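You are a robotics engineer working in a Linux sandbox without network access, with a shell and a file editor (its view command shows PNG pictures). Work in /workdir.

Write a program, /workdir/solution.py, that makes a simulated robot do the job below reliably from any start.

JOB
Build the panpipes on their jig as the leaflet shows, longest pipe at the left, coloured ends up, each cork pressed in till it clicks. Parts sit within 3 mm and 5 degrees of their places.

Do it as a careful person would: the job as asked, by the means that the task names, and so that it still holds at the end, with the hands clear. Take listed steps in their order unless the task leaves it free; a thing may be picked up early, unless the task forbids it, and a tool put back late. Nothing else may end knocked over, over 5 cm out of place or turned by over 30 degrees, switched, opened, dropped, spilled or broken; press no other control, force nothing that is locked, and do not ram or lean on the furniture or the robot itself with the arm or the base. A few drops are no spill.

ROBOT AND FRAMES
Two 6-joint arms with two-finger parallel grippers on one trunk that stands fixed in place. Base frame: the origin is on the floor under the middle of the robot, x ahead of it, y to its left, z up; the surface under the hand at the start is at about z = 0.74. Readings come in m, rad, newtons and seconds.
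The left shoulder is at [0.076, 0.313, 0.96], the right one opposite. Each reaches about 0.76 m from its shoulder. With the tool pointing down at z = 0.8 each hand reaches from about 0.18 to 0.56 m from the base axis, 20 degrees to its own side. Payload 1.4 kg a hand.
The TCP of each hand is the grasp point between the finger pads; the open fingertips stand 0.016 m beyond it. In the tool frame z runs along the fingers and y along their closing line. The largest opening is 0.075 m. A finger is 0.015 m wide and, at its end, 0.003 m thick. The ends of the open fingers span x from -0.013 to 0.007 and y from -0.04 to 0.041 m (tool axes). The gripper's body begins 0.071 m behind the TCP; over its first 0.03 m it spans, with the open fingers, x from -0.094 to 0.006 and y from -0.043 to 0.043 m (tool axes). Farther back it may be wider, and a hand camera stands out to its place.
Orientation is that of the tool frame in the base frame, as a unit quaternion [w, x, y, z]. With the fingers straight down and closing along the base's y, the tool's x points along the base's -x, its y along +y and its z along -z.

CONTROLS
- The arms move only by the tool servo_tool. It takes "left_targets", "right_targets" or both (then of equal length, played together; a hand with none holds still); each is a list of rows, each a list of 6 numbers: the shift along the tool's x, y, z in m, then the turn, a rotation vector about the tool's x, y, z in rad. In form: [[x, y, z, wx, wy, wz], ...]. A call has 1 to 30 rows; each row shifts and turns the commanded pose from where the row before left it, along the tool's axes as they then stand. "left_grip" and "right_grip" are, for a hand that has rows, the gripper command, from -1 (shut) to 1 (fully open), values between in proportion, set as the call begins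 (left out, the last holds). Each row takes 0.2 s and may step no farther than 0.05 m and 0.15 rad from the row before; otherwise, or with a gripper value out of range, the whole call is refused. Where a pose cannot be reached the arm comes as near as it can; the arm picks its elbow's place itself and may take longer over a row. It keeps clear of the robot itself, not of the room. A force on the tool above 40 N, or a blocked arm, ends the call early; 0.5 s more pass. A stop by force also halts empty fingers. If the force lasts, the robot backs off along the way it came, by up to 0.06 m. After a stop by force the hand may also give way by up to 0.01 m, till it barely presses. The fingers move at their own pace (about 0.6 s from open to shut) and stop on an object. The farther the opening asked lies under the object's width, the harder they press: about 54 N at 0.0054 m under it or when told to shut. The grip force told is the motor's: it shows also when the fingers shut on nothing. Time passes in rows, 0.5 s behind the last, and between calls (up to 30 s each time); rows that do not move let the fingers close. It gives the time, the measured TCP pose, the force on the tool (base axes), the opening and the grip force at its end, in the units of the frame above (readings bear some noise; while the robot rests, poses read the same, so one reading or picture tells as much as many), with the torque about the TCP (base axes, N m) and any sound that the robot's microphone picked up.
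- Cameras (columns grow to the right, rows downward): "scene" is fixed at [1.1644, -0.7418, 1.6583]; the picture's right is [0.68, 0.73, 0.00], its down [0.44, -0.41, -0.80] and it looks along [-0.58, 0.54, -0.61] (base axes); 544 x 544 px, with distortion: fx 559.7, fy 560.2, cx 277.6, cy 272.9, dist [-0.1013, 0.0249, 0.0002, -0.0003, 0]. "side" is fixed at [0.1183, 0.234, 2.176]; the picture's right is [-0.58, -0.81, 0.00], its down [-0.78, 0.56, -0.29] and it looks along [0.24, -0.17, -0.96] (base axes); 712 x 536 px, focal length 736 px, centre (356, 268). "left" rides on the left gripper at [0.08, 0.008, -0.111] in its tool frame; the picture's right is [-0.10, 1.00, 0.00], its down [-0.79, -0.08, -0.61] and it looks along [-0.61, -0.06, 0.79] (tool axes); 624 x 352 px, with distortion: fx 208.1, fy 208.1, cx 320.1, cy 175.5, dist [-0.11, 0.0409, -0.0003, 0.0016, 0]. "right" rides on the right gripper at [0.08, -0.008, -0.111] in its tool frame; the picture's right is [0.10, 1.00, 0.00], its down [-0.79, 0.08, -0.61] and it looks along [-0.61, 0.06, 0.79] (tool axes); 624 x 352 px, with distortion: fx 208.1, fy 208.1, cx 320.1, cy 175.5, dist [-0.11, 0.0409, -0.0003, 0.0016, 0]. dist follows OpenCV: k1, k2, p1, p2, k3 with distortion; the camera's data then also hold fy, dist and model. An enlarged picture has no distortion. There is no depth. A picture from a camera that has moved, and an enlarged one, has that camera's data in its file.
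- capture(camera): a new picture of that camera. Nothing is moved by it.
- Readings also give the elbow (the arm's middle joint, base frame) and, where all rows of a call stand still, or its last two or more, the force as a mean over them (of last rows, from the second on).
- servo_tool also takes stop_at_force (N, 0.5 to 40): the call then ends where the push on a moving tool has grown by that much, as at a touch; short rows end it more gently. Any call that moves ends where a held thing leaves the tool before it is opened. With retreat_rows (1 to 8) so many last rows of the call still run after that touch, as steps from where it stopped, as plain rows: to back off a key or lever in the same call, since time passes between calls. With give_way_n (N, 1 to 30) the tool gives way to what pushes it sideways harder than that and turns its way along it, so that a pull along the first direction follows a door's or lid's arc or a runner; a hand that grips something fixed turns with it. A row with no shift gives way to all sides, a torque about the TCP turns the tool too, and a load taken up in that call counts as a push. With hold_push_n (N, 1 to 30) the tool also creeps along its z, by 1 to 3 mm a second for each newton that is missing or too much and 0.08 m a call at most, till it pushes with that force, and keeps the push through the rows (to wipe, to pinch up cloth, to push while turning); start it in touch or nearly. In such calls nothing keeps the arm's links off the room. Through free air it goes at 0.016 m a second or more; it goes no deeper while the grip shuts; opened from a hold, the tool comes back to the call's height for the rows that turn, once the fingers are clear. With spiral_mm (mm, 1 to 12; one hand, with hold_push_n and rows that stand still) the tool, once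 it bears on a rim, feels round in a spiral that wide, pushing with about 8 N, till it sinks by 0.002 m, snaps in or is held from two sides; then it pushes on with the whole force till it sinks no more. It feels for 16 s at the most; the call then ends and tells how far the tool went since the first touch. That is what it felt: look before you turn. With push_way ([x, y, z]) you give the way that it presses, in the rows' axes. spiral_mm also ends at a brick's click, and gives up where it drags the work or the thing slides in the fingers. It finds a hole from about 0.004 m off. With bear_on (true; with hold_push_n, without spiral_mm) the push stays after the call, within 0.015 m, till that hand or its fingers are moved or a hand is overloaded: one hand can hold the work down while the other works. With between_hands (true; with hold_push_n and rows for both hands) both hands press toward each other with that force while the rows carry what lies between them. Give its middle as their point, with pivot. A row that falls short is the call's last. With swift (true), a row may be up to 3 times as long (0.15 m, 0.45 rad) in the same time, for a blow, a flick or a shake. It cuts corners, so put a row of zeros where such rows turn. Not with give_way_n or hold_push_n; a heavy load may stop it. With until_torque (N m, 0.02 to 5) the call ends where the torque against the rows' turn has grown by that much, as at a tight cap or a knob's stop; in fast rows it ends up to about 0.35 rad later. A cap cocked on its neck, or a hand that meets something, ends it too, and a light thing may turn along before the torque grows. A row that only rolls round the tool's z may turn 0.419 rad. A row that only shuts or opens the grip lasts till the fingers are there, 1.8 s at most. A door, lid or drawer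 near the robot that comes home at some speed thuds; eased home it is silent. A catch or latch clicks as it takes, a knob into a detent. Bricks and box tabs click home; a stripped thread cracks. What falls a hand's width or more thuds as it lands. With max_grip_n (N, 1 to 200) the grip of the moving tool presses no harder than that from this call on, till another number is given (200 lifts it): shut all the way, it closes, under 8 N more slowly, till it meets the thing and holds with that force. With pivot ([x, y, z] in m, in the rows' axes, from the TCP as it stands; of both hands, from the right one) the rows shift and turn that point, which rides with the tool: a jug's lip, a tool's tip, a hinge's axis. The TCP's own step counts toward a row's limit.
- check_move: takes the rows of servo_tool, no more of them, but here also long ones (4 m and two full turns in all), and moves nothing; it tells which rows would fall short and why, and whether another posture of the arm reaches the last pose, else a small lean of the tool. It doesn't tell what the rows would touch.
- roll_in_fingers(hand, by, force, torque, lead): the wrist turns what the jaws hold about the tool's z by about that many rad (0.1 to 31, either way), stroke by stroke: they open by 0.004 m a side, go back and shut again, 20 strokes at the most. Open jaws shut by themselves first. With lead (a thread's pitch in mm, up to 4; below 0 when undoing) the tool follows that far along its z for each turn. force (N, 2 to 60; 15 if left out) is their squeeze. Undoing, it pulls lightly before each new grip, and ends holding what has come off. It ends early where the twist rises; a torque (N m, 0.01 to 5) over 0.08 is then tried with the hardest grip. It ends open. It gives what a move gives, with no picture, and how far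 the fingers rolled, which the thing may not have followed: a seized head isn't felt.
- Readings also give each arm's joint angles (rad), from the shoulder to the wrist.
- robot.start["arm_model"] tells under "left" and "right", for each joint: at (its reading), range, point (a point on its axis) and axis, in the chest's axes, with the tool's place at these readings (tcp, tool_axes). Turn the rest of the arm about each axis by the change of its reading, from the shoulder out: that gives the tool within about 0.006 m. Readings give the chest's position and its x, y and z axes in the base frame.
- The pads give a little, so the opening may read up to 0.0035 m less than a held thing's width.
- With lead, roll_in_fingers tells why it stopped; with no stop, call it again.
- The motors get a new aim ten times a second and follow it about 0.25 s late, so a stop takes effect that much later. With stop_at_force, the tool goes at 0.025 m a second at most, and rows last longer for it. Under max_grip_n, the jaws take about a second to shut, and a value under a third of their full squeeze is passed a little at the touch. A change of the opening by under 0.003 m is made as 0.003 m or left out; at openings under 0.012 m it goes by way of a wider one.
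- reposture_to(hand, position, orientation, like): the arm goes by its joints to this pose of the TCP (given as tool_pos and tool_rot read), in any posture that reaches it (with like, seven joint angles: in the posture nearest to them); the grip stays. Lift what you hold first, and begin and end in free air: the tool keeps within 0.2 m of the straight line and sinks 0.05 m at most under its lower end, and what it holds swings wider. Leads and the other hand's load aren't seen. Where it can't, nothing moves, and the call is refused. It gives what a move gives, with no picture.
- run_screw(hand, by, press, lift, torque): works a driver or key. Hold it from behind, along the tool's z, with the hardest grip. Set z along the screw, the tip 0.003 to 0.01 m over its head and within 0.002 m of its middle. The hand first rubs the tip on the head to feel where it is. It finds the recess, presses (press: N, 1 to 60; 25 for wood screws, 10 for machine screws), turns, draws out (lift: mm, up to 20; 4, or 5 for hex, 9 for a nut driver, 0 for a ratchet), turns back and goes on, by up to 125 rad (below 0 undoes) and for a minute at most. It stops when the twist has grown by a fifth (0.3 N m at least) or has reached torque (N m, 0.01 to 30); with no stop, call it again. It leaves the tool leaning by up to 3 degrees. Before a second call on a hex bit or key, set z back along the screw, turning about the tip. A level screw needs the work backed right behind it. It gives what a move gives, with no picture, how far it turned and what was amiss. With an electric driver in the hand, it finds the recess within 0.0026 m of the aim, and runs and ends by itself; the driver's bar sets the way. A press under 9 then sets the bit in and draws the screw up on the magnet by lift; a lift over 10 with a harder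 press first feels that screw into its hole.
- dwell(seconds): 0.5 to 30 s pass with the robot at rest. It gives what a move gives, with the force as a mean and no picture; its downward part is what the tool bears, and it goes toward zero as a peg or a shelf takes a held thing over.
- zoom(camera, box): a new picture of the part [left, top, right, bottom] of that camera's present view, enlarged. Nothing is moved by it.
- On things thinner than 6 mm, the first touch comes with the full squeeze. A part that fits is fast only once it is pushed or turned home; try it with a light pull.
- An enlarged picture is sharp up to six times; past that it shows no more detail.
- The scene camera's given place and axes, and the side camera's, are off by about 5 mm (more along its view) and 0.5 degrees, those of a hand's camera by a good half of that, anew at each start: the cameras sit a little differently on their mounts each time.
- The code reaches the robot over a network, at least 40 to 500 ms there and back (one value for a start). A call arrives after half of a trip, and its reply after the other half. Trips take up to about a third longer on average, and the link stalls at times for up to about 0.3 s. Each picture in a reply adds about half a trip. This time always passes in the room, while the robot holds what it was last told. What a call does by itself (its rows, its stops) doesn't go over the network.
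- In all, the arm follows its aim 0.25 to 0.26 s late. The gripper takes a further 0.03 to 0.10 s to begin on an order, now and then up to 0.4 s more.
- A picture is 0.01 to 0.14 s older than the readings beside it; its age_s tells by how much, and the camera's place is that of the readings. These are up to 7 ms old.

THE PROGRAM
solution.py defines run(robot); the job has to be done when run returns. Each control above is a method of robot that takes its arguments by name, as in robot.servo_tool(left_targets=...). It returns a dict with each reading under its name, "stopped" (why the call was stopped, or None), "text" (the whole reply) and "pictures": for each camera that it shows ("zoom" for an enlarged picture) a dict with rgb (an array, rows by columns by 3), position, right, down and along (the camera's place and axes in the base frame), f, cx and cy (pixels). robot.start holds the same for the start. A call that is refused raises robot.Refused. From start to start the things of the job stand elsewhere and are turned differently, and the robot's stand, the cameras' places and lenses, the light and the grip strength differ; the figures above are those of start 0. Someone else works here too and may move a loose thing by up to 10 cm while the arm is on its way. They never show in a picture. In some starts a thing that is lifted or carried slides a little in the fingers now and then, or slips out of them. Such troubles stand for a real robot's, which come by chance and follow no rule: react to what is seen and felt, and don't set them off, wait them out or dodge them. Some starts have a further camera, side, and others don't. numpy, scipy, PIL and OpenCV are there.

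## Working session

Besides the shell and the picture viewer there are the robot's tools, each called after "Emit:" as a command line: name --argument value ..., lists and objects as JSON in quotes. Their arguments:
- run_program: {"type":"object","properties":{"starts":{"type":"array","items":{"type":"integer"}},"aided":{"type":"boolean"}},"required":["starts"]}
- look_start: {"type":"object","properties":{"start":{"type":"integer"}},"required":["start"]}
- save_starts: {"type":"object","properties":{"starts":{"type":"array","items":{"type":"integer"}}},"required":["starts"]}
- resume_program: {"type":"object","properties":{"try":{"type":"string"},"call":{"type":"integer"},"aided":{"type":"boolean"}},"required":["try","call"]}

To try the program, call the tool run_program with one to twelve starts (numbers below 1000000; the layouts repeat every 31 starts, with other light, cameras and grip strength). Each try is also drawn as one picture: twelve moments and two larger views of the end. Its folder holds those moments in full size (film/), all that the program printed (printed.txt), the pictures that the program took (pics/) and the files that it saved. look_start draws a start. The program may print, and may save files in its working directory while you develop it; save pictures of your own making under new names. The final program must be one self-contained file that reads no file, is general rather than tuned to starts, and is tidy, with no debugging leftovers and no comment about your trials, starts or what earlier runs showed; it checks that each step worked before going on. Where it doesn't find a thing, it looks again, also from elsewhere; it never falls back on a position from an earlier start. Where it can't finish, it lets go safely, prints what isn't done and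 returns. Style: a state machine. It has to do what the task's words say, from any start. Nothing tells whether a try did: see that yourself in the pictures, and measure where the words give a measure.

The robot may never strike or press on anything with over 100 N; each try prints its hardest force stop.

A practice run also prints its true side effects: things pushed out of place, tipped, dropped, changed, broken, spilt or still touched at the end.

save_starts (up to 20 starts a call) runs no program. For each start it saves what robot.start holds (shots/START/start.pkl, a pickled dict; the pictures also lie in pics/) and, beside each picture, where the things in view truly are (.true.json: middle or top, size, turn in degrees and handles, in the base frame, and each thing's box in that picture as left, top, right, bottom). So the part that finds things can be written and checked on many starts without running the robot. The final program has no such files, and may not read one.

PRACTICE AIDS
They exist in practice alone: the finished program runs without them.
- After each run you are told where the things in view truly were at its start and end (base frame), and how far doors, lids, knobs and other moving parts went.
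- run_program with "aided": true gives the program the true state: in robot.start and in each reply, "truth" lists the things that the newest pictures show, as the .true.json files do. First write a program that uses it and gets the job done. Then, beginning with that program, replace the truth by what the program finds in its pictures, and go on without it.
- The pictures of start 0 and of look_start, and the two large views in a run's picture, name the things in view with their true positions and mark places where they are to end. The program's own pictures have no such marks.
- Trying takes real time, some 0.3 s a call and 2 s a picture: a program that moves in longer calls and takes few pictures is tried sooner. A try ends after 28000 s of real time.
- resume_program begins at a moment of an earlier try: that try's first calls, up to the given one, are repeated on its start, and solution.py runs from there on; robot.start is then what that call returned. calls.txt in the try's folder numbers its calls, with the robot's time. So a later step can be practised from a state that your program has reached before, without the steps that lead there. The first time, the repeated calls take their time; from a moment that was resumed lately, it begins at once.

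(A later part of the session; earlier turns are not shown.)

View /workdir/v/ov.png

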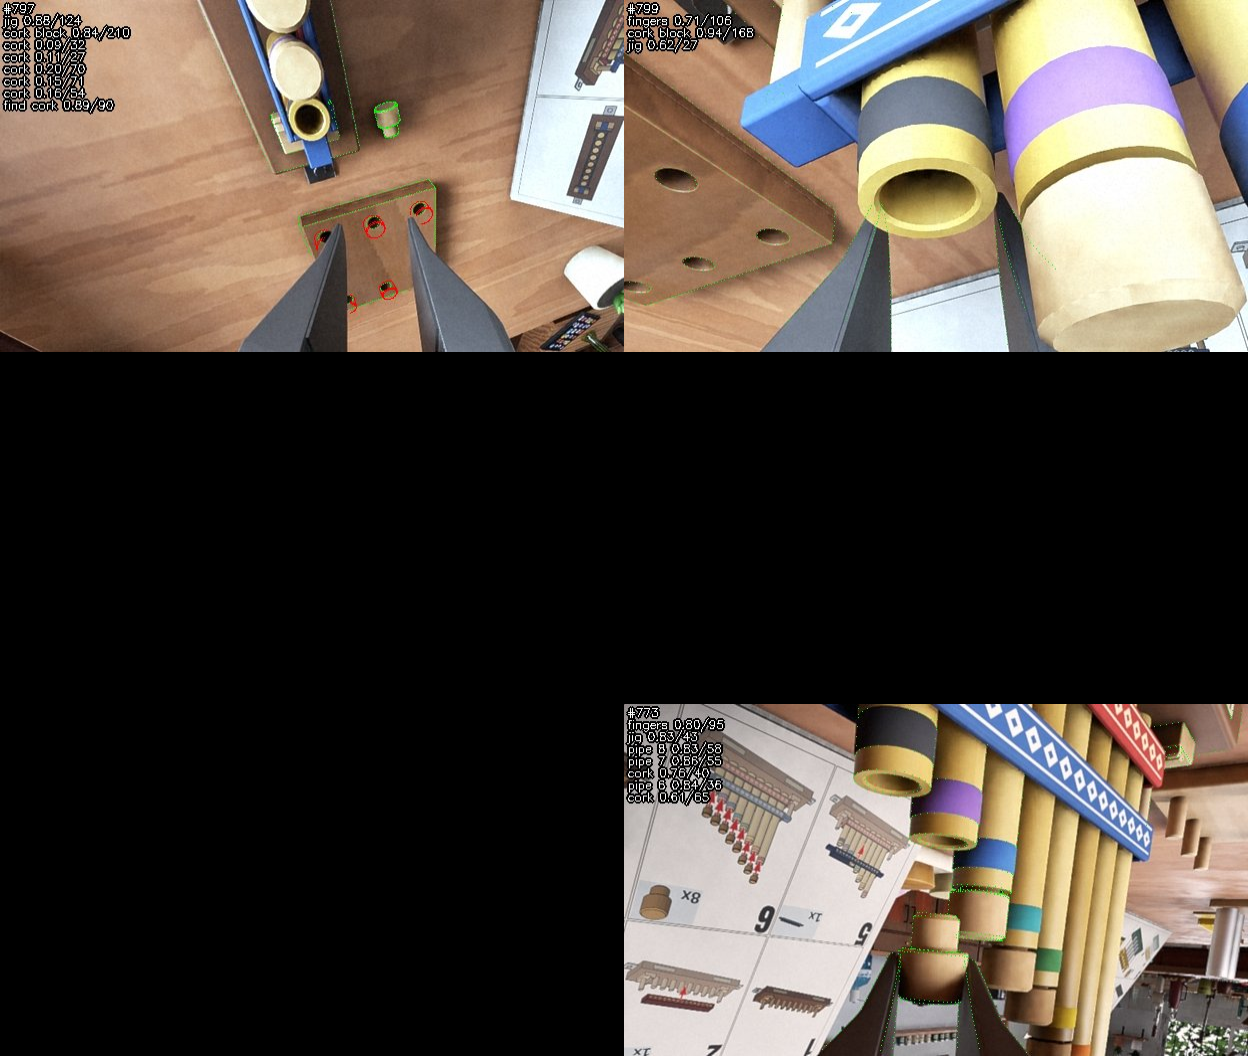

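```bash
cd /workdir && wc -l src/*.py && cat src/80_job.py
```

```text
     7 src/00_head.py
   119 src/10_math.py
   165 src/20_shape.py
   109 src/25_arm.py
   113 src/30_things.py
   305 src/40_vision.py
   128 src/50_belief.py
   262 src/60_planning.py
   205 src/70_control.py
   218 src/75_world.py
    94 src/78_moves.py
   436 src/80_job.py
    10 src/90_run.py
  2171 total


# ---------------------------------------------------------------- the job

GRIP_FORCE, PRESS_FORCES = 30, np.arange(4.0, 35.0, 3.0)
JIG_ZONE, BACK_ZONE = (0.33, 0.64, -0.18, 0.32), (0.6, 0.95, -0.25, 0.38)
LEFT_ZONE, RIGHT_ZONE = (0.21, 0.76, 0.0, 0.54), (0.21, 0.76, -0.42, 0.1)
SEARCH_SPOTS = [(x, y) for x, ys in ((0.29, (0.25, -0.2, 0.03)), (0.68, (0.33, -0.15, 0.1)), (0.48, (-0.12, 0.1, -0.34, 0.34)),
                                     (0.29, (0.46, -0.42)), (0.64, (0.52, -0.38))) for y in ys]
NUDGED, ASKEW = spread((1.5, 1.5, 0.3), (0.3, 0.3, 3)), spread((3, 3, 3), (10, 10, 10))
UNSEATED = spread((0.7, 0.7, 3), (1, 1, 0.5))
RETRY_OFFSETS = np.array([(0, 0, 0), (0, 0, 0), (1, 0, 0), (-1, 0, 0), (0, 1, 0), (0, -1, 0)]) * MM
PLACE_TOLERANCE, TURN_TOLERANCE = 2.5 * MM, 3.5 * DEG
MOST_SETBACKS, MOST_PRESSES = 12, 4


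def in_hand(part, shifts, turns):
    """A covariance that is given in the tool's axes, for a part that is held."""
    return carry_spread(spread(shifts, turns), inv(part.local))


def slips(part):
    """By how much a held part may have slid between the pads: a little, or much."""
    return [in_hand(part, np.array((3, 0.4, 3)) * size, np.array((1, 4, 1)) * size) for size in (0.6, 2.5)]


def nudges(thing, slacks=(NUDGED, ASKEW)):
    """By how much a loose thing may have moved since it was seen."""
    return [carry_spread(slack, pose(thing.pose[:3, :3].T)) for slack in slacks]


def misplacement(part, berth):
    """How far a part is from its place in a berth, at the worse of its two ends along y, and by what angle it leans."""
    poses = inv(berth.pose) @ part.pose @ part.grips[0].turns
    ends = (part.shape.low + part.shape.high) / 2 + np.outer((-1, 1), EY * part.shape.high[1])
    return np.linalg.norm(apply(poses, ends) - ends, axis=-1).max(1).min(), angle_between(poses[0, :3, 2], EZ)


def sits_right(part):
    """Whether a part is in its berth, but for the height by which a cork stands proud till it has clicked."""
    distance, angle = misplacement(part, part.berth)
    return distance < PLACE_TOLERANCE + 0.003 * (part.shape is CORK and not part.clicked) and angle < TURN_TOLERANCE


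class Job:
    """The state machine. Each state is a method that returns the name of the next state, or None at the end."""

    def __init__(self, robot):
        self.world = w = World(robot)
        self.refused = robot.Refused
        self.steps = [([part], w.homes[part]) for part in [w.plain] + w.pipes[3::-1] + w.pipes[4:] + [w.strap]]
        self.steps += [(w.corks, [mouth]) for mouth in w.mouths]
        self.state, self.trouble, self.setbacks, self.least_left = "survey", None, 0, np.inf
        self.move, self.seat, self.sought, self.counted, self.unseen = NO_MOVE, None, None, False, []

    def advance(self):
        """Run one state. Setbacks are counted since the last progress."""
        try:
            self.state = getattr(self, self.state)()
        except (Mishap, self.refused) as trouble:
            self.setbacks, self.trouble = self.setbacks + 1, str(trouble)
            self.state = "recover" if self.setbacks < MOST_SETBACKS + 4 else "finish"

    def open_steps(self):
        return [(parts, berths) for parts, berths in self.steps if not any(part.berth in berths for part in parts)]

    def undone(self):
        w = self.world
        return ([f"{parts[0].name} is not on {berths[0].base.name}" for parts, berths in self.open_steps()]
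                + [f"the cork in {cork.parent.name} has not clicked" for cork in w.corks if cork.placed and not cork.clicked])

    # ------------------------------------------------------------ looking

    def park(self, arm):
        side = SIDE[arm.hand]
        T = pose(tool_rotation(side * 20 * DEG, 15 * DEG), (0.25, 0.42 * side, 1.03))
        if norm(arm.pose[:3, 3] - T[:3, 3]) > 0.03:
            arm.travel(T, self.world.space(arm))

    def draw_back(self, arm, least=0.0):
        """Raise a hand into the clear."""
        height = max(0.01 * (len(self.world.space(arm).way_up(arm.chain.q)) - 1), least)
        if height:
            arm.rise(height)

    def look_at(self, points, subjects=(), distance=0.22, arm=None):
        """Take a picture of the points from a new place, with the nearer arm."""
        w = self.world
        arm = arm or min((a for a in w.arms if not a.load), key=lambda a: norm(arm_base(a.hand) - points.mean(0)))
        if not w.other(arm).load:
            self.park(w.other(arm))
        arm.travel(w.vantage(arm, points, subjects, distance), w.space(arm))
        view = w.picture(arm, points, 0.03)
        w.measure_all(view, (w.jig, w.stand, w.block))
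        return view

    def survey(self):
        """Look over the table from above with both hands' cameras."""
        w = self.world
        for arm in w.arms:
            side = SIDE[arm.hand]
            arm.travel(pose(tool_rotation(-12 * side * DEG, 25 * DEG), (0.27, 0.04 + 0.2 * side, 1.08)), w.space(arm))
        for arm in w.arms:
            w.measure_fingers(w.picture(arm, arm.fingertips(), 0.03), arm)
        for arm, zone, things in ((w.left, JIG_ZONE, [w.jig]), (w.right, JIG_ZONE, [w.jig]),
                                  (w.left, LEFT_ZONE, [w.stand, w.plain, w.strap]), (w.right, RIGHT_ZONE, [w.block, w.plain, w.strap]),
                                  (w.left, BACK_ZONE, [w.leaflet]), (w.right, BACK_ZONE, [w.leaflet])):
            view = w.picture(arm, corners_of(zone, 0.25 * (zone is BACK_ZONE)))
            for thing in things:
                w.measure(view, thing) if thing.known else w.find(view, thing, zone)
        return "choose"

    def count_corks(self):
        """Look round the block for the corks, from up to three sides."""
        w, self.counted = self.world, True
        for cork in w.corks:
            if cork.parent is w.block:
                w.forget(cork)
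        for turn, margin in enumerate((0.14, 0.2, 0.14)):
            region = around(w.block.middle, margin)
            view = self.look_at(corners_of(region), w.corks, 0.26) if turn else w.picture(w.right, corners_of(region))
            w.measure_all(view, [w.block] + w.corks)
            if w.locate(view, w.corks, region):
                break
        return "choose"

    def search(self):
        """Look for a thing where it was last seen and round there, then all over the table."""
        w, thing = self.world, self.sought
        self.counted &= thing is not w.block
        likely = thing.last_seen if thing.last_seen is not None else w.block.middle if thing in w.corks else None
        near = [] if likely is None else [likely[:2] + step for step in [(0, 0), (0, 0)] + list(0.14 * COMPASS[::4] @ [[1, 1], [-1, 1]])]
        for spot in near + SEARCH_SPOTS * 2:
            region = around(spot, 0.13)
            if spot[0] > NEAR_EDGE and w.locate(self.look_at(corners_of(region), distance=0.28), [thing], region):
                return "choose"
        self.trouble = f"the {thing.name} is not to be found"
        return "finish"

    def choose(self):
        """Decide what comes next."""
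        w, self.move = self.world, NO_MOVE
        left = len(self.open_steps()) + len(self.undone())
        if left < self.least_left:
            self.least_left, self.setbacks = left, 0
        if self.setbacks >= MOST_SETBACKS:
            return "finish"
        self.sought = next((t for t in (w.jig, w.stand, w.block, w.plain, w.strap) if not t.known), None)
        if self.sought:
            return "search"
        if not self.counted:
            return "count_corks"
        if not self.open_steps():
            return "inspect" if all(cork.clicked for cork in w.corks) else "press"
        parts, berths = self.open_steps()[0]
        loose = [part for part in parts if part.known and not part.placed]
        self.move = plan_move(w, loose, berths) if loose else NO_MOVE
        if self.move.arm:
            return "approach"
        self.sought = next((part for part in parts if not part.known), None)
        if self.sought:
            return "search"
        self.move = NO_MOVE._replace(part=loose[RANDOM.integers(len(loose))])
        raise Mishap(f"no hand can take the {parts[0].name}")

    # ------------------------------------------------------------ taking a part

    def approach(self):
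        """Bring the open fingers over the part, and make sure that it is still there."""
        w = self.world
        _, arm, part, hold, grips, _ = self.move
        opening = grips.width + PICK_PLAY
        self.park(w.other(arm))
        arm.travel(raised(part.pose @ hold, 0.04), w.space(arm, max(opening, arm.gap)), opening=opening, max_grip_n=200)
        for height in (0.02, 0.007):
            view = w.picture(arm, np.vstack([part.corners(), arm.fingertips()]), 0.02)
            w.measure_fingers(view, arm)
            doubtful = part
            if part.parent not in (w.stand, w.block):
                w.measure_all(view, (w.jig, w.stand, w.block))
            elif not w.follow([view], part.parent, nudges(part.parent, [NUDGED])):
                doubtful = part.parent
            if not w.follow([view], part, [UNSEATED] if part.berth else nudges(part)):
                w.forget(doubtful)
                raise Mishap(f"the {doubtful.name} is not where it was")
            if not np.isfinite(w.space(arm, opening - 2, [part], alone=True).cost(part.pose @ hold, PICK_WAY, least=0)):
                self.setbacks, self.trouble = self.setbacks + 1, f"the fingers have no room at the {part.name}"
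                return "choose"
            arm.glide(raised(part.pose @ hold, height), 1.0, 0.006)
        return "grasp"

    def grasp(self):
        """Shut the fingers on the part and lift it."""
        w = self.world
        _, arm, part, hold, grips, _ = self.move
        arm.glide(part.pose @ hold, 1.0, 0.004)
        arm.set_fingers(0, max_grip_n=GRIP_FORCE)
        if not grips.fits(arm.gap):
            raise Mishap(f"the fingers did not close on the {part.name}")
        rise = (part.berth.way if part.berth else PICK_WAY)[-1, 2, 3]
        w.put(part, arm.tool, inv(arm.pose) @ part.pose, np.eye(6))
        w.belief.restart(part, in_hand(part, (0.8, 0.6, 0.8), (0.7, 1.5, 1.0)))
        arm.load, start = part, arm.pose
        w.heard.clear()
        for share in (0.35, 1.0):
            arm.line(raised(start, share * rise), 0.006)
            arm.trim(0.6)
        self.check_hold()
        return "carry"

    def check_hold(self, look=True):
        """Make sure that the part is still between the fingers, and see how it sits there."""
        w = self.world
        _, arm, part, _, grips, _ = self.move
        if not grips.fits(arm.gap):
            raise Mishap(f"the {part.name} has slipped out of the fingers")
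        if look and not grips.rough:
            view = w.picture(arm, np.vstack([part.corners(), arm.fingertips()]))
            w.measure_fingers(view, arm)
            if not w.follow([view], part, slips(part)):
                w.belief.loosen(part, slips(part)[0] / 4)

    # ------------------------------------------------------------ putting it in

    def seat_pose(self):
        return self.move.berth.pose @ self.seat

    def tool_goal(self, passage, height, offset=np.zeros(3)):
        """The tool's pose that holds the part at a height above its seat, in its stance for a gate."""
        return shift(offset) @ self.move.berth.lift(passage, height) @ self.seat_pose() @ inv(self.move.part.local)

    def marks(self, passage):
        """A gate's marks in the part's own frame."""
        return apply(inv(self.seat), passage.marks)

    def zone(self, passage):
        """The points round a gate that have to be seen."""
        centres = apply(raised(self.move.berth.pose, passage.height), passage.marks)
        return (centres[:, None] + list(itertools.product((-0.012, 0.012), repeat=3))).reshape(-1, 3)

    def seat_costs(self, berth, least):
        """For each of the held part's turns: the cost of putting it into the berth like that."""
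        _, arm, part, _, grips, _ = self.move
        space = self.world.space(arm, grips.width + RELEASE_PLAY, alone=True)
        return space.cost(berth.pose @ grips.turns @ inv(part.local), berth.way, least=least)

    def carry(self):
        """Take the part to above its berth, and let the other hand's camera watch."""
        w = self.world
        _, arm, part, _, grips, berth = self.move
        costs = self.seat_costs(berth, -0.001)
        if not np.isfinite(costs.min()):
            return "set_aside"
        self.seat = grips.turns[costs.argmin()]
        self.park(w.other(arm))
        arm.travel(self.tool_goal(berth.gates[0], berth.entry + 0.016), w.space(arm))
        self.check_hold(look=berth.lying)
        if not berth.lying:
            watcher = w.other(arm)
            points = np.vstack([self.zone(passage) for passage in berth.gates])
            post = w.vantage(watcher, points, [part, berth.base, w.jig], 0.2, self.tool_goal(berth.gates[-1], 0))
            watcher.travel(post, w.space(watcher))
            self.watch(berth.gates[0], fingers=True)
            if not np.isfinite(self.seat_costs(berth, -0.001)[costs.argmin()]):
                raise Mishap(f"the {part.name} has slid in the fingers")
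        return "insert"

    def set_aside(self):
        """The part can't go in as it is held: find a spare berth for it, to take it anew."""
        berths = spare_berths(self.world, self.move.part, 150)
        costs = [self.seat_costs(berth, 0.001).min() + berth.lying * 2 for berth in berths]
        if not np.isfinite(min(costs)):
            raise Mishap(f"there is no place to put the {self.move.part.name} down")
        self.move = self.move._replace(berth=berths[np.argmin(costs)])
        return "carry"

    def watch(self, passage, fingers=False):
        """Measure the part against its berth with both cameras."""
        w = self.world
        _, arm, part, _, _, berth = self.move
        self.check_hold(look=False)
        w.belief.loosen(part, in_hand(part, 0.1, 0.1))
        margin, zone = 0.015 if part in w.corks else 0.03, self.zone(passage)
        views = [w.picture(arm, np.vstack([zone, part.corners()]), margin), w.picture(w.other(arm), zone, margin)]
        if fingers:
            w.measure_fingers(views[0], arm)
        for view in views:
            w.measure_all(view, w.landmarks(berth))
        if not w.follow(views, part, slips(part)):
            raise Mishap(f"the {part.name} is not seen over its place")

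    def standing(self, passage):
        """How far the worst of a gate's marks is beside its line, and how far the highest is above its place in the seat."""
        marks = self.marks(passage)
        offsets = apply(self.move.part.pose, marks) - apply(self.move.berth.lift(passage, 0) @ self.seat_pose(), marks)
        return np.linalg.norm(offsets[:, :2], axis=1).max(), offsets[:, 2].max()

    def pass_gate(self, passage, stop):
        """Line the part up above a gate and lower it through; where it rests on the rim, lift it and try anew."""
        arm, part = self.move.arm, self.move.part
        for offset in RETRY_OFFSETS:
            for above in (0.006, 0.0025):
                points = apply(part.local, self.marks(passage))
                arm.glide(self.tool_goal(passage, passage.height + above, offset), 0.9, 0.004, points, tries=3)
                self.watch(passage) if above > 0.003 else None
            for below in (0.001, 0.004):
                arm.line(self.tool_goal(passage, max(passage.height - below, stop), offset), 0.002, points.mean(0))
            self.watch(passage)
            aside, height = self.standing(passage)
            if aside < 0.004 and height < passage.height - 0.0018:
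                return
        raise Mishap(f"the {part.name} does not go in")

    def insert(self):
        """Lower the part through its gates, down to its seat."""
        w = self.world
        _, arm, part, _, _, berth = self.move
        stop = 0.0015 if part in w.corks and berth.final else -0.0012
        if berth.lying:
            arm.glide(self.tool_goal(NO_GATE, 0.006), 1.5, 0.004)
            arm.line(self.tool_goal(NO_GATE, stop), 0.002)
            return "release"
        for passage in berth.gates:
            self.pass_gate(passage, stop)
        while self.standing(passage)[1] > stop + 0.002:
            height = max(self.standing(passage)[1] - 0.01, stop)
            arm.line(self.tool_goal(passage, height), 0.003, apply(part.local, self.marks(passage)).mean(0))
            if self.standing(passage)[1] > height + 0.0035:
                raise Mishap(f"the {part.name} sticks on its way down")
            if height == stop:
                break
        return "release"

    def release(self):
        """Let go, draw the hand out upward, and look whether the part sits where it should."""
        w = self.world
        _, arm, part, _, grips, berth = self.move
        arm.set_fingers(grips.width + RELEASE_PLAY, max_grip_n=200)
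        arm.load = None
        part.clicked = berth in w.mouths and "click" in w.heard
        self.setbacks += not berth.final
        if berth.base:
            w.seat(part, berth)
        else:
            w.put_on_table(part, berth.seat @ self.seat, spread((2, 2, 0.15), (0.08, 0.08, 3)))
        self.draw_back(arm, 0.035)
        if "thud" in w.heard:
            w.forget(part)
            raise Mishap(f"the {part.name} has fallen")
        if not berth.base:
            self.look_again(part, w.picture(arm, part.corners(), 0.04))
            return "choose"
        views = [w.picture(eye, part.corners(), 0.02) for eye in (arm, w.other(arm))]
        if not self.verify(part, views) and not self.verify(part, [self.look_at(part.corners(), [part])]):
            w.forget(part)
            raise Mishap(f"the {part.name} is not seen in its place")
        if part.berth is None:
            raise Mishap(f"the {part.name} does not sit right")
        return "choose"

    def look_again(self, part, view):
        """See where a part that isn't built in lies now, or forget it."""
        w = self.world
        if not (w.follow([view], part, [UNSEATED] if part.berth else nudges(part)) and w.measure(view, part, SURE_FIT)):
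            w.forget(part)

    def verify(self, part, views):
        """Measure a part in its berth; if it is out of place there, it loses the berth. Tells whether it was seen."""
        w = self.world
        for view in views:
            w.measure_all(view, [thing for thing in w.landmarks(part.berth) if thing is not part])
        agreed = w.follow(views, part, [UNSEATED, 9 * UNSEATED], POOR_FIT)
        seen = agreed and part.pose[2, 3] > part.berth.pose[2, 3] - PLACE_TOLERANCE
        if seen and not sits_right(part):
            part.berth = None
        return seen

    # ------------------------------------------------------------ finishing

    def press(self):
        """Press a cork home with the shut fingertips, till it clicks."""
        w = self.world
        cork = min((cork for cork in w.corks if not cork.clicked), key=lambda cork: (cork.presses, w.mouths.index(cork.berth)))
        cork.presses += 1
        if cork.presses > MOST_PRESSES:
            return "finish"
        cost, arm, hold, point = plan_press(w, cork)
        if not np.isfinite(cost):
            raise Mishap("no hand can press the cork")
        self.park(w.other(arm))
        arm.travel(raised(cork.pose @ hold, 0.015), w.space(arm), opening=0, max_grip_n=200)
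        view = w.picture(arm, np.vstack([cork.corners(), cork.parent.corners()]), 0.02)
        w.measure_fingers(view, arm)
        w.measure_all(view, w.landmarks(cork.berth))
        arm.glide(raised(cork.pose @ hold, 0.004), 1.0, 0.004, [point])
        cork.clicked = arm.bear_down(cork.pose @ hold, point, PRESS_FORCES)
        arm.rise(0.011)
        if not cork.clicked:
            raise Mishap(f"the cork in {cork.parent.name} does not click")
        return "choose"

    def inspect(self):
        """Look over the finished panpipes from several sides, till each part has been seen in its place."""
        w = self.world
        self.unseen = list(w.parts)
        for arm in w.arms * 3:
            if self.unseen:
                view = self.look_at(np.vstack([part.corners() for part in self.unseen]), self.unseen, 0.22, arm)
                self.unseen = [part for part in self.unseen if not (w.measure(view, part) and sits_right(part))]
        return "finish"

    def recover(self):
        """Draw back upward, and go on from what the fingers still hold."""
        w = self.world
        _, arm, part, _, grips, _ = self.move
        if arm and arm.load and not grips.fits(arm.gap):
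            w.forget(part)
            arm.load = None
        if arm and not arm.load and arm.gap < grips.width + 3:
            arm.set_fingers(grips.width + PICK_PLAY, max_grip_n=200)
        for each in w.arms:
            self.draw_back(each)
        if arm and arm.load:
            return "set_aside" if self.setbacks % 4 == 3 or self.setbacks >= MOST_SETBACKS else "carry"
        if part and part.known and not part.placed:
            self.look_again(part, self.look_at(part.corners(), [part]))
        return "choose"

    def finish(self):
        """Set down what is still held, and take the hands away."""
        for arm in self.world.arms:
            with contextlib.suppress(Mishap, self.refused):
                if arm.load:
                    arm.set_down()
                self.park(arm)
        return None
```

```bash
cd /workdir && cat src/78_moves.py && ls runs/028_start9/ck*
```

```text
# ---------------------------------------------------------------- choosing moves

Move = collections.namedtuple("Move", "cost arm part hold grips berth")
NO_MOVE = Move(np.inf, *[None] * 5)
PICK_PLAY, RELEASE_PLAY = 9, 6
PICK_WAY = upward(0, 0.02, 0.045)
EASY, DETOUR_PRICE, MOST_GRIPS = 4.5, 2.0, 80
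PUT_DOWN_AREA = (0.27, 0.55, -0.32, 0.36)


def cheapest(moves):
    return min([NO_MOVE] + moves, key=lambda move: move.cost)


def handling(world, arm, part, grips, poses, way, usable=True):
    """For each of the part's poses and each usable grip: the least cost of holding it there, and the hold that has it."""
    holds = grips.holds
    costs = np.full((len(poses),) + holds.shape[:2], np.inf)
    usable = np.broadcast_to(usable, len(holds))
    space = world.space(arm, grips.width + (PICK_PLAY + RELEASE_PLAY) / 2, [part], alone=True)
    costs[:, usable] = space.cost(np.array(poses)[:, None, None] @ holds[usable], way)
    return costs.min(-1), holds[np.arange(len(holds)), costs.argmin(-1)]


def picks(world, part):
    """For each arm and kind of grip: the costs of taking the part where it is, and the holds."""
    for arm, grips in itertools.product(world.arms, part.grips):
        costs, holds = handling(world, arm, part, grips, [part.pose], part.berth.way if part.berth else PICK_WAY)
        costs = costs[0] + grips.prices
        costs[np.argsort(costs)[MOST_GRIPS:]] = np.inf
        yield arm, grips, costs, holds[0]


def placings(world, part, berth):
    """For each arm: the costs of putting the part into the berth, by grip."""
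    return {arm: handling(world, arm, part, part.grips[0], [berth.pose], berth.way)[0][0] for arm in world.arms}


def spare_berths(world, part, count):
    """Free pegs for a pipe, and places on the table with room round them."""
    berths = [peg for peg in world.stand_pegs + world.jig_pegs if part in world.pipes and world.is_free(peg)]
    places = RANDOM.uniform(PUT_DOWN_AREA[::2] + (-np.pi,), PUT_DOWN_AREA[1::2] + (np.pi,), (40 * count, 3))
    poses = np.array([flat_pose(x, y, 0, yaw) @ part.stances[0] for x, y, yaw in places])
    roomy = poses[gaps_to(part.shape, poses, world.bodies(part) + [(TRUNK, np.eye(4))]) > 0.022]
    return berths + [Berth(None, T) for T in roomy[:count]]


def detour(world, part, takings, ends):
    """The best first move to a spare berth, from where the part can be put in at the costs ends."""
    best, main = NO_MOVE, part.grips[0]
    takings = [taking for taking in takings if np.isfinite(taking[2]).any()]
    for _ in range(8 if takings else 0):
        berths = spare_berths(world, part, 24)
        poses, way = [berth.pose for berth in berths], max(berths, key=lambda berth: berth.entry).way
        onward = np.min([(handling(world, arm, part, main, poses, way, np.isfinite(end))[0] + end + main.prices).min(1)
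                         for arm, end in ends.items()], 0)
        for arm, grips, costs, holds in takings:
            total = handling(world, arm, part, grips, poses, way, np.isfinite(costs))[0] + costs + np.minimum(onward, 30)[:, None]
            k, j = np.unravel_index(total.argmin(), total.shape)
            best = cheapest([best, Move(total[k, j] + DETOUR_PRICE, arm, part, holds[j], grips, berths[k])])
        if best.cost < EASY + DETOUR_PRICE:
            break
    return best


def plan_move(world, parts, berths):
    """The best move that brings one of these like parts into one of the berths, or on its way there."""
    ends = {berth: placings(world, parts[0], berth) for berth in berths}
    takings = {part: list(picks(world, part)) for part in parts}
    direct = [Move((costs + ends[berth][arm]).min() + berth.price, arm, part, holds[(costs + ends[berth][arm]).argmin()], grips, berth)
              for berth in berths for part in parts for arm, grips, costs, holds in takings[part] if grips is part.grips[0]]
    best = cheapest(direct)
    easiest = {arm: np.min([ends[berth][arm] + berth.price for berth in berths], 0) for arm in world.arms}
    if best.cost > EASY and np.isfinite(list(easiest.values())).any():
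        handiest = min(parts, key=lambda part: min(taking[2].min() for taking in takings[part]))
        best = cheapest([best, detour(world, handiest, takings[handiest], easiest)])
    return best


def plan_press(world, cork):
    """The arm, its pose on the cork and the point of its shut fingertips that press with the least leverage on the wrist."""
    stances = list(itertools.product(range(-180, 180, 10), range(-20, 21, 5), range(-5, 41, 5)))
    poses = np.array([pose(tool_rotation(heading * DEG, tilt * DEG, lean * DEG)) for heading, lean, tilt in stances])
    points = np.array([(np.interp(tilt, (-3, 3), (FINGER_BACK, FINGER_FRONT)), 0, TIP) for _, _, tilt in stances]) * MM
    top = apply(cork.pose, EZ * CORK_HEAD * MM)
    poses[:, :3, 3] = top - apply(poses, points[:, None])[:, 0]
    options = []
    for arm in world.arms:
        levers = point_slopes(link_poses(arm.hand, joint_angles(arm.hand, poses)[0]), top)[:, 3:, 2]
        costs = world.space(arm, 0, [cork], alone=True).cost(poses, upward(0, 0.02)) + np.linalg.norm(levers, axis=1) / 0.02
        options.append((costs.min(), arm, inv(cork.pose) @ poses[costs.argmin()], points[costs.argmin()]))
    return min(options, key=lambda option: option[0])
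runs/028_start9/ck0598.pkl
runs/028_start9/ck0611.pkl
runs/028_start9/ck0615.pkl
runs/028_start9/ck0628.pkl
runs/028_start9/ck0645.pkl
runs/028_start9/ck0647.pkl
runs/028_start9/ck0653.pkl
runs/028_start9/ck0665.pkl
runs/028_start9/ck0670.pkl
runs/028_start9/ck0685.pkl
runs/028_start9/ck0688.pkl
runs/028_start9/ck0691.pkl
runs/028_start9/ck0701.pkl
runs/028_start9/ck0702.pkl
runs/028_start9/ck0708.pkl
runs/028_start9/ck0719.pkl
runs/028_start9/ck0724.pkl
runs/028_start9/ck0740.pkl
runs/028_start9/ck0752.pkl
runs/028_start9/ck0753.pkl
runs/028_start9/ck0759.pkl
runs/028_start9/ck0770.pkl
runs/028_start9/ck0774.pkl
runs/028_start9/ck0775.pkl
runs/028_start9/ck0780.pkl
runs/028_start9/ck0794.pkl
runs/028_start9/ck0797.pkl
runs/028_start9/ck0799.pkl
runs/028_start9/ck0801.pkl
runs/028_start9/ck0803.pkl
runs/028_start9/ck0805.pkl
runs/028_start9/ck0807.pkl
runs/028_start9/ck0809.pkl
runs/028_start9/ck0811.pkl
runs/028_start9/ck0813.pkl
runs/028_start9/ck0815.pkl
runs/028_start9/ck0817.pkl
runs/028_start9/ck0822.pkl
runs/028_start9/ck0823.pkl
runs/028_start9/ck0825.pkl
runs/028_start9/ck0831.pkl
runs/028_start9/ck0832.pkl
runs/028_start9/ck0834.pkl
runs/028_start9/ck0836.pkl
runs/028_start9/ck0838.pkl
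runs/028_start9/ck0840.pkl
runs/028_start9/ck0842.pkl
runs/028_start9/ck0844.pkl
runs/028_start9/ck0846.pkl
runs/028_start9/ck0848.pkl
runs/028_start9/ck0852.pkl
runs/028_start9/ck0855.pkl
```

```bash
cd /workdir && cat src/75_world.py
```

```text
# ---------------------------------------------------------------- the table and what is seen on it

ON_TABLE = spread((40, 40, 0.15), (0.08, 0.08, 8))
SEATED = spread((0.35, 0.35, 0.15), (0.25, 0.25, 0.1))
BAD_FIT, POOR_FIT, GOOD_FIT, SURE_FIT = 0.35, 0.45, 0.55, 0.7


def around(point, margin):
    """The region (x0, x1, y0, y1) round a point."""
    return point[0] - margin, point[0] + margin, point[1] - margin, point[1] + margin


def corners_of(region, height=0.0):
    return np.array(list(itertools.product(region[:2], region[2:], (TABLE, TABLE + height))))


class World:
    """The arms and the things, with the means to find and to measure them."""

    def __init__(self, robot):
        self.belief, self.heard = Belief(), set()
        self.left, self.right = self.arms = [Arm(robot, hand, self.belief, self.heard) for hand in HANDS]
        self.jig = Thing("jig", JIG, flat_stances(range(-24, 25, 4)))
        self.stand = Thing("pipe stand", STAND, flat_stances(range(-88, 89, 4)))
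        self.block = Thing("cork block", BLOCK, flat_stances(range(-44, 45, 4)))
        self.leaflet = Thing("leaflet", LEAFLET, flat_stances(range(-28, 29, 4), spins(EY, LEAFLET_LEAN)), 0.008)
        self.plain, self.strap = new_band("plain band", PLAIN_BAND), new_band("strap band", STRAP_BAND)
        self.pipes, self.corks = [new_pipe(k) for k in range(8)], [new_cork() for _ in range(8)]
        self.parts = [self.plain] + self.pipes + [self.strap] + self.corks
        self.things = [self.jig, self.stand, self.block, self.leaflet] + self.parts

        pegs = [(0, peg_offset(k), JIG_TOP) for k in range(8)]
        self.stand_pegs = [socket(self.stand, (x, y, STAND_TOP), STAND_PEG) for x, y in STAND_PEGS]
        self.jig_pegs = [socket(self.jig, peg, PEG_TOP - JIG_TOP) for peg in pegs]
        self.holes = [socket(self.block, (x, y, BLOCK_TOP), CORK_STEM, CORK_STEM) for x, y in BLOCK_HOLES]
        self.mouths = [socket(pipe, (0, 0, length), CORK_STEM, CORK_STEM, True) for pipe, length in zip(self.pipes, PIPE_LENGTHS)]
        self.homes = {pipe: [socket(self.jig, peg, PEG_TOP - JIG_TOP, final=True)] for pipe, peg in zip(self.pipes, pegs)}
        self.homes[self.plain] = [band_pocket(self.jig)]
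        self.homes[self.strap] = [strap_posts(self.jig), strap_posts(self.jig, (13, 6), 0.6), strap_posts(self.jig, (25, 14, 8), 1.2)]
        for pipe, peg in zip(self.pipes, self.stand_pegs):
            self.seat(pipe, peg)

    def other(self, arm):
        return self.right if arm is self.left else self.left

    def bodies(self, *without):
        return [(t.shape, t.pose) for t in self.things if t.known and t not in without]

    def space(self, arm, gap=None, without=(), alone=False, more=()):
        """The arm's free space as things are, or alone: with the other arm out of the way and no load."""
        bodies = self.bodies(arm.load, *without) + [(TRUNK, np.eye(4)), *more] + ([] if alone else self.other(arm).bodies())
        carried = (arm.load.shape, arm.load.local) if arm.load and not alone else None
        return Space(arm.hand, arm.chain.q - arm.chain.read_q, bodies, arm.gap if gap is None else int(gap), carried)

    def put(self, thing, parent, local, cov):
        thing.parent, thing.local, thing.berth = parent, local, None
        self.belief.restart(thing, cov)

    def put_on_table(self, thing, T, cov=ON_TABLE):
        self.put(thing, None, T, carry_spread(cov, pose(T[:3, :3].T)))

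    def seat(self, part, berth):
        self.put(part, berth.base, berth.seat, SEATED)
        part.berth = berth

    def forget(self, thing):
        if thing.known:
            thing.last_seen = thing.middle
        thing.parent = thing.local = thing.berth = None

    def is_free(self, berth):
        """Whether a peg or a hole is known and has no round part in it."""
        return berth.base.known and not any(p.parent is berth.base and p.known and norm(p.local[:3, 3] - berth.seat[:3, 3]) < 0.008
                                            for p in self.pipes + self.corks)

    def looks_of(self, thing):
        """The shape by which a thing is seen, and the bodies that may hide it."""
        if thing is not self.stand:
            return thing.shape, self.bodies(thing)
        riders = [k for k, pipe in enumerate(self.pipes) if pipe.berth is self.stand_pegs[k]]
        return make_stand(tuple(riders)), self.bodies(thing, *[self.pipes[k] for k in riders])

    def doubt(self, view, frame, shape):
        """How a frame's pose in a view depends on the errors, and its covariance with the picture's own."""
        slopes, cov = self.belief.relation(frame, view.update().frame)
        middle = (shape.low + shape.high) / 2
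        blur = 0.06 + 0.15 * norm(apply(frame.pose, middle) - view.pose[:3, 3]) / view.f / MM
        turn = blur * MM / norm(shape.high - middle) / DEG
        return slopes, cov + carry_spread(spread(blur, turn), shift(middle))

    def picture(self, arm, points, margin=0.01):
        return arm.picture(points, margin, lambda: [(hand_shape(arm.gap), arm.pose)] + self.other(arm).bodies(fine=True))

    def measure(self, view, thing, least=GOOD_FIT):
        """Fit a known thing in a view, and believe the fit if it is good."""
        return self.fit_frame(view, thing, *self.looks_of(thing), least)

    def fit_frame(self, view, frame, shape, others, least):
        slopes, cov = self.doubt(view, frame, shape)
        fit = search(shape, frame.pose, [view], cov, others)
        fit.accepted = fit.reaches(least)
        if fit:
            self.belief.absorb(slopes, cov, to_step(inv(frame.pose) @ fit.pose), fit.cov)
        return fit

    def measure_all(self, view, things):
        """Measure things that stand still. If the plainest of them isn't where it should be, doubt the arm's reading."""
        def in_sight(thing):
            shape, others = self.looks_of(thing)
            return Outline(view.update(), shape, thing.pose, others).weights.sum() * (2 if thing is self.jig else 1)

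        for k, thing in enumerate(sorted((thing for thing in things if thing.known), key=in_sight, reverse=True)):
            fit = self.measure(view, thing)
            if k == 0 and fit.share < SURE_FIT and fit.seen > 4 * ENOUGH_SEEN:
                play = view.frame.parent.parent
                if self.catch_up([view], thing, play, [(8 * Arm.PLAY, SURE_FIT, 0.1), (30 * Arm.PLAY, SURE_FIT, 0.15)]):
                    self.measure(view, thing)

    def catch_up(self, views, thing, mover, trials):
        """If a thing fits clearly better after a move of the frame mover, believe that move, and tell so.

        A trial is: the move's covariance, the share at which it isn't needed, and the gain in share that it must bring.
        """
        shape, others = self.looks_of(thing)
        slopes, cov = [self.doubt(view, thing, shape) for view in views][0]
        best, used = search(shape, thing.pose, views, cov, others), None
        for slack, enough, gain in trials:
            if best.share < enough:
                wider = cov + carry_spread(slack, inv(thing.pose) @ mover.pose)
                moved = search(shape, thing.pose, views, wider, others)
                if moved.reaches(max(GOOD_FIT, best.share + gain)):
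                    best, used = moved, (slack, wider)
        if used:
            self.belief.loosen(mover, used[0])
            self.belief.absorb(slopes, used[1], to_step(inv(thing.pose) @ best.pose), 4 * best.cov)
        return bool(used)

    def follow(self, views, thing, slacks, worst=BAD_FIT):
        """Measure a thing that may have moved by one of the slacks. Tells whether the views agree on where it is."""
        self.catch_up(views, thing, thing, zip(slacks, (0.9, 0.65), (0.05, 0.15)))
        fits = [self.measure(view, thing) for view in views]
        return any(fits) and not any(fit.seen > ENOUGH_SEEN and fit.share < worst for fit in fits)

    def landmarks(self, berth):
        """The things that show where a berth is."""
        if berth.base in (self.stand, self.block):
            return [berth.base]
        near = [part for part in self.pipes + self.corks if part.placed and norm((part.middle - berth.pose[:3, 3])[:2]) < 0.03]
        return [self.jig] + ([pipe for pipe in self.pipes if pipe.placed] if berth in self.homes[self.strap] else near)

    def measure_fingers(self, view, arm):
        bare = copy.copy(view)
        bare.blinds = list
        return self.fit_frame(bare, arm.tool, hand_shape(arm.gap), self.bodies(), SURE_FIT)

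    def find(self, view, thing, region):
        """Look for a thing that rests on the table somewhere in the region."""
        shape, others = self.looks_of(thing)
        middle, trials = (shape.low + shape.high) / 2, []
        for T in sweep(shape, thing.stances, [view.update()], region, thing.step, 4, others):
            self.put_on_table(thing, T)
            cov = self.doubt(view, thing, shape)[1]
            across = linalg.null_space((middle - apply(inv(T), view.pose[:3, 3]))[None]).T @ adjoint(shift(-middle))[:3]
            near = cov - cov @ across.T @ np.linalg.inv(across @ cov @ across.T + thing.step ** 2 * np.eye(2)) @ across @ cov
            rough = search(shape, T, [view], near, others)
            trials.append((refine(shape, rough.pose, [view], cov, others, anchor=T, widths=(1.2, 0.9)), T))
        thing.local = None
        trials = [(fit, T) for fit, T in trials if gaps_to(shape, fit.pose[None], others)[0] > -OVERLAP]
        fit, T = max(trials, key=lambda trial: trial[0].merit, default=(Fit(None, None), None))
        if fit.merit < GOOD_FIT:
            return False
        self.put_on_table(thing, T)
        slopes, cov = self.doubt(view, thing, shape)
        self.belief.absorb(slopes, cov, to_step(inv(T) @ fit.pose), fit.cov)
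        return True

    def locate(self, view, things, region):
        """Look for those of some like things that aren't known: on the free pegs or in the free holes, and on the table."""
        missing = [thing for thing in things if not thing.known]
        berths = self.holes if things[0] in self.corks else self.stand_pegs + self.jig_pegs if things[0] in self.pipes else ()
        for berth in berths:
            if missing and self.is_free(berth):
                self.seat(missing[0], berth)
                if self.measure(view, missing[0], least=SURE_FIT):
                    missing.pop(0)
                else:
                    missing[0].parent = missing[0].local = missing[0].berth = None
        return all(self.find(view, thing, region) for thing in missing)

    def vantage(self, arm, points, subjects=(), distance=0.2, working=None):
        """A free pose from which the arm's camera sees the points.

        If the other arm is working its way to a pose, the view is to be free of it then too, and across its own view.
        """
        count, target, other = 2500, points.mean(0), self.other(arm)
        space = self.space(arm, more=other.bodies(T=working))
        in_the_way = self.bodies(*subjects) + other.bodies(True) + other.bodies(True, working)
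        options = []
        for wanted in (7, 8, 9, 10, 11, 12):
            heading = yaw_of(target - arm_base(arm.hand)) + RANDOM.uniform(-110, 110, count) * DEG
            dip, off, roll = (RANDOM.uniform(low, high, count) * DEG for low, high in ((10, 80), (8, 20), (-50, 50)))
            away = distance * RANDOM.uniform(0.9, 2.0, count)
            sight = spins(EZ, heading) @ spins(EY, dip)
            poses = sight @ spins(EX, roll) @ spins(EY, off - np.pi / 2) @ pose(TOOL_DOWN)
            eyes = target - away[:, None] * sight[:, :3, 0]
            poses[:, :3, 3] = eyes - poses[:, :3, :3] @ arm.camera.local[:3, 3]
            costs = space.cost(poses, upward(0), wanted=FAR, least=0.018) + 3 * away / distance
            if working is not None:
                costs += 8 * (sight[:, :3, 0] @ unit(target - other.camera.pose[:3, 3])) ** 2
            options += [(costs[k] + 8 * hidden(points, eyes[k], in_the_way, 2 * MM).mean(), poses[k])
                        for k in np.argsort(costs)[:120] if np.isfinite(costs[k])]
            if any(cost < wanted for cost, _ in options):
                break
        if not options:
            raise Mishap(f"the {arm.hand} arm finds no place to look from")
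        return min(options, key=lambda option: option[0])[1]
```

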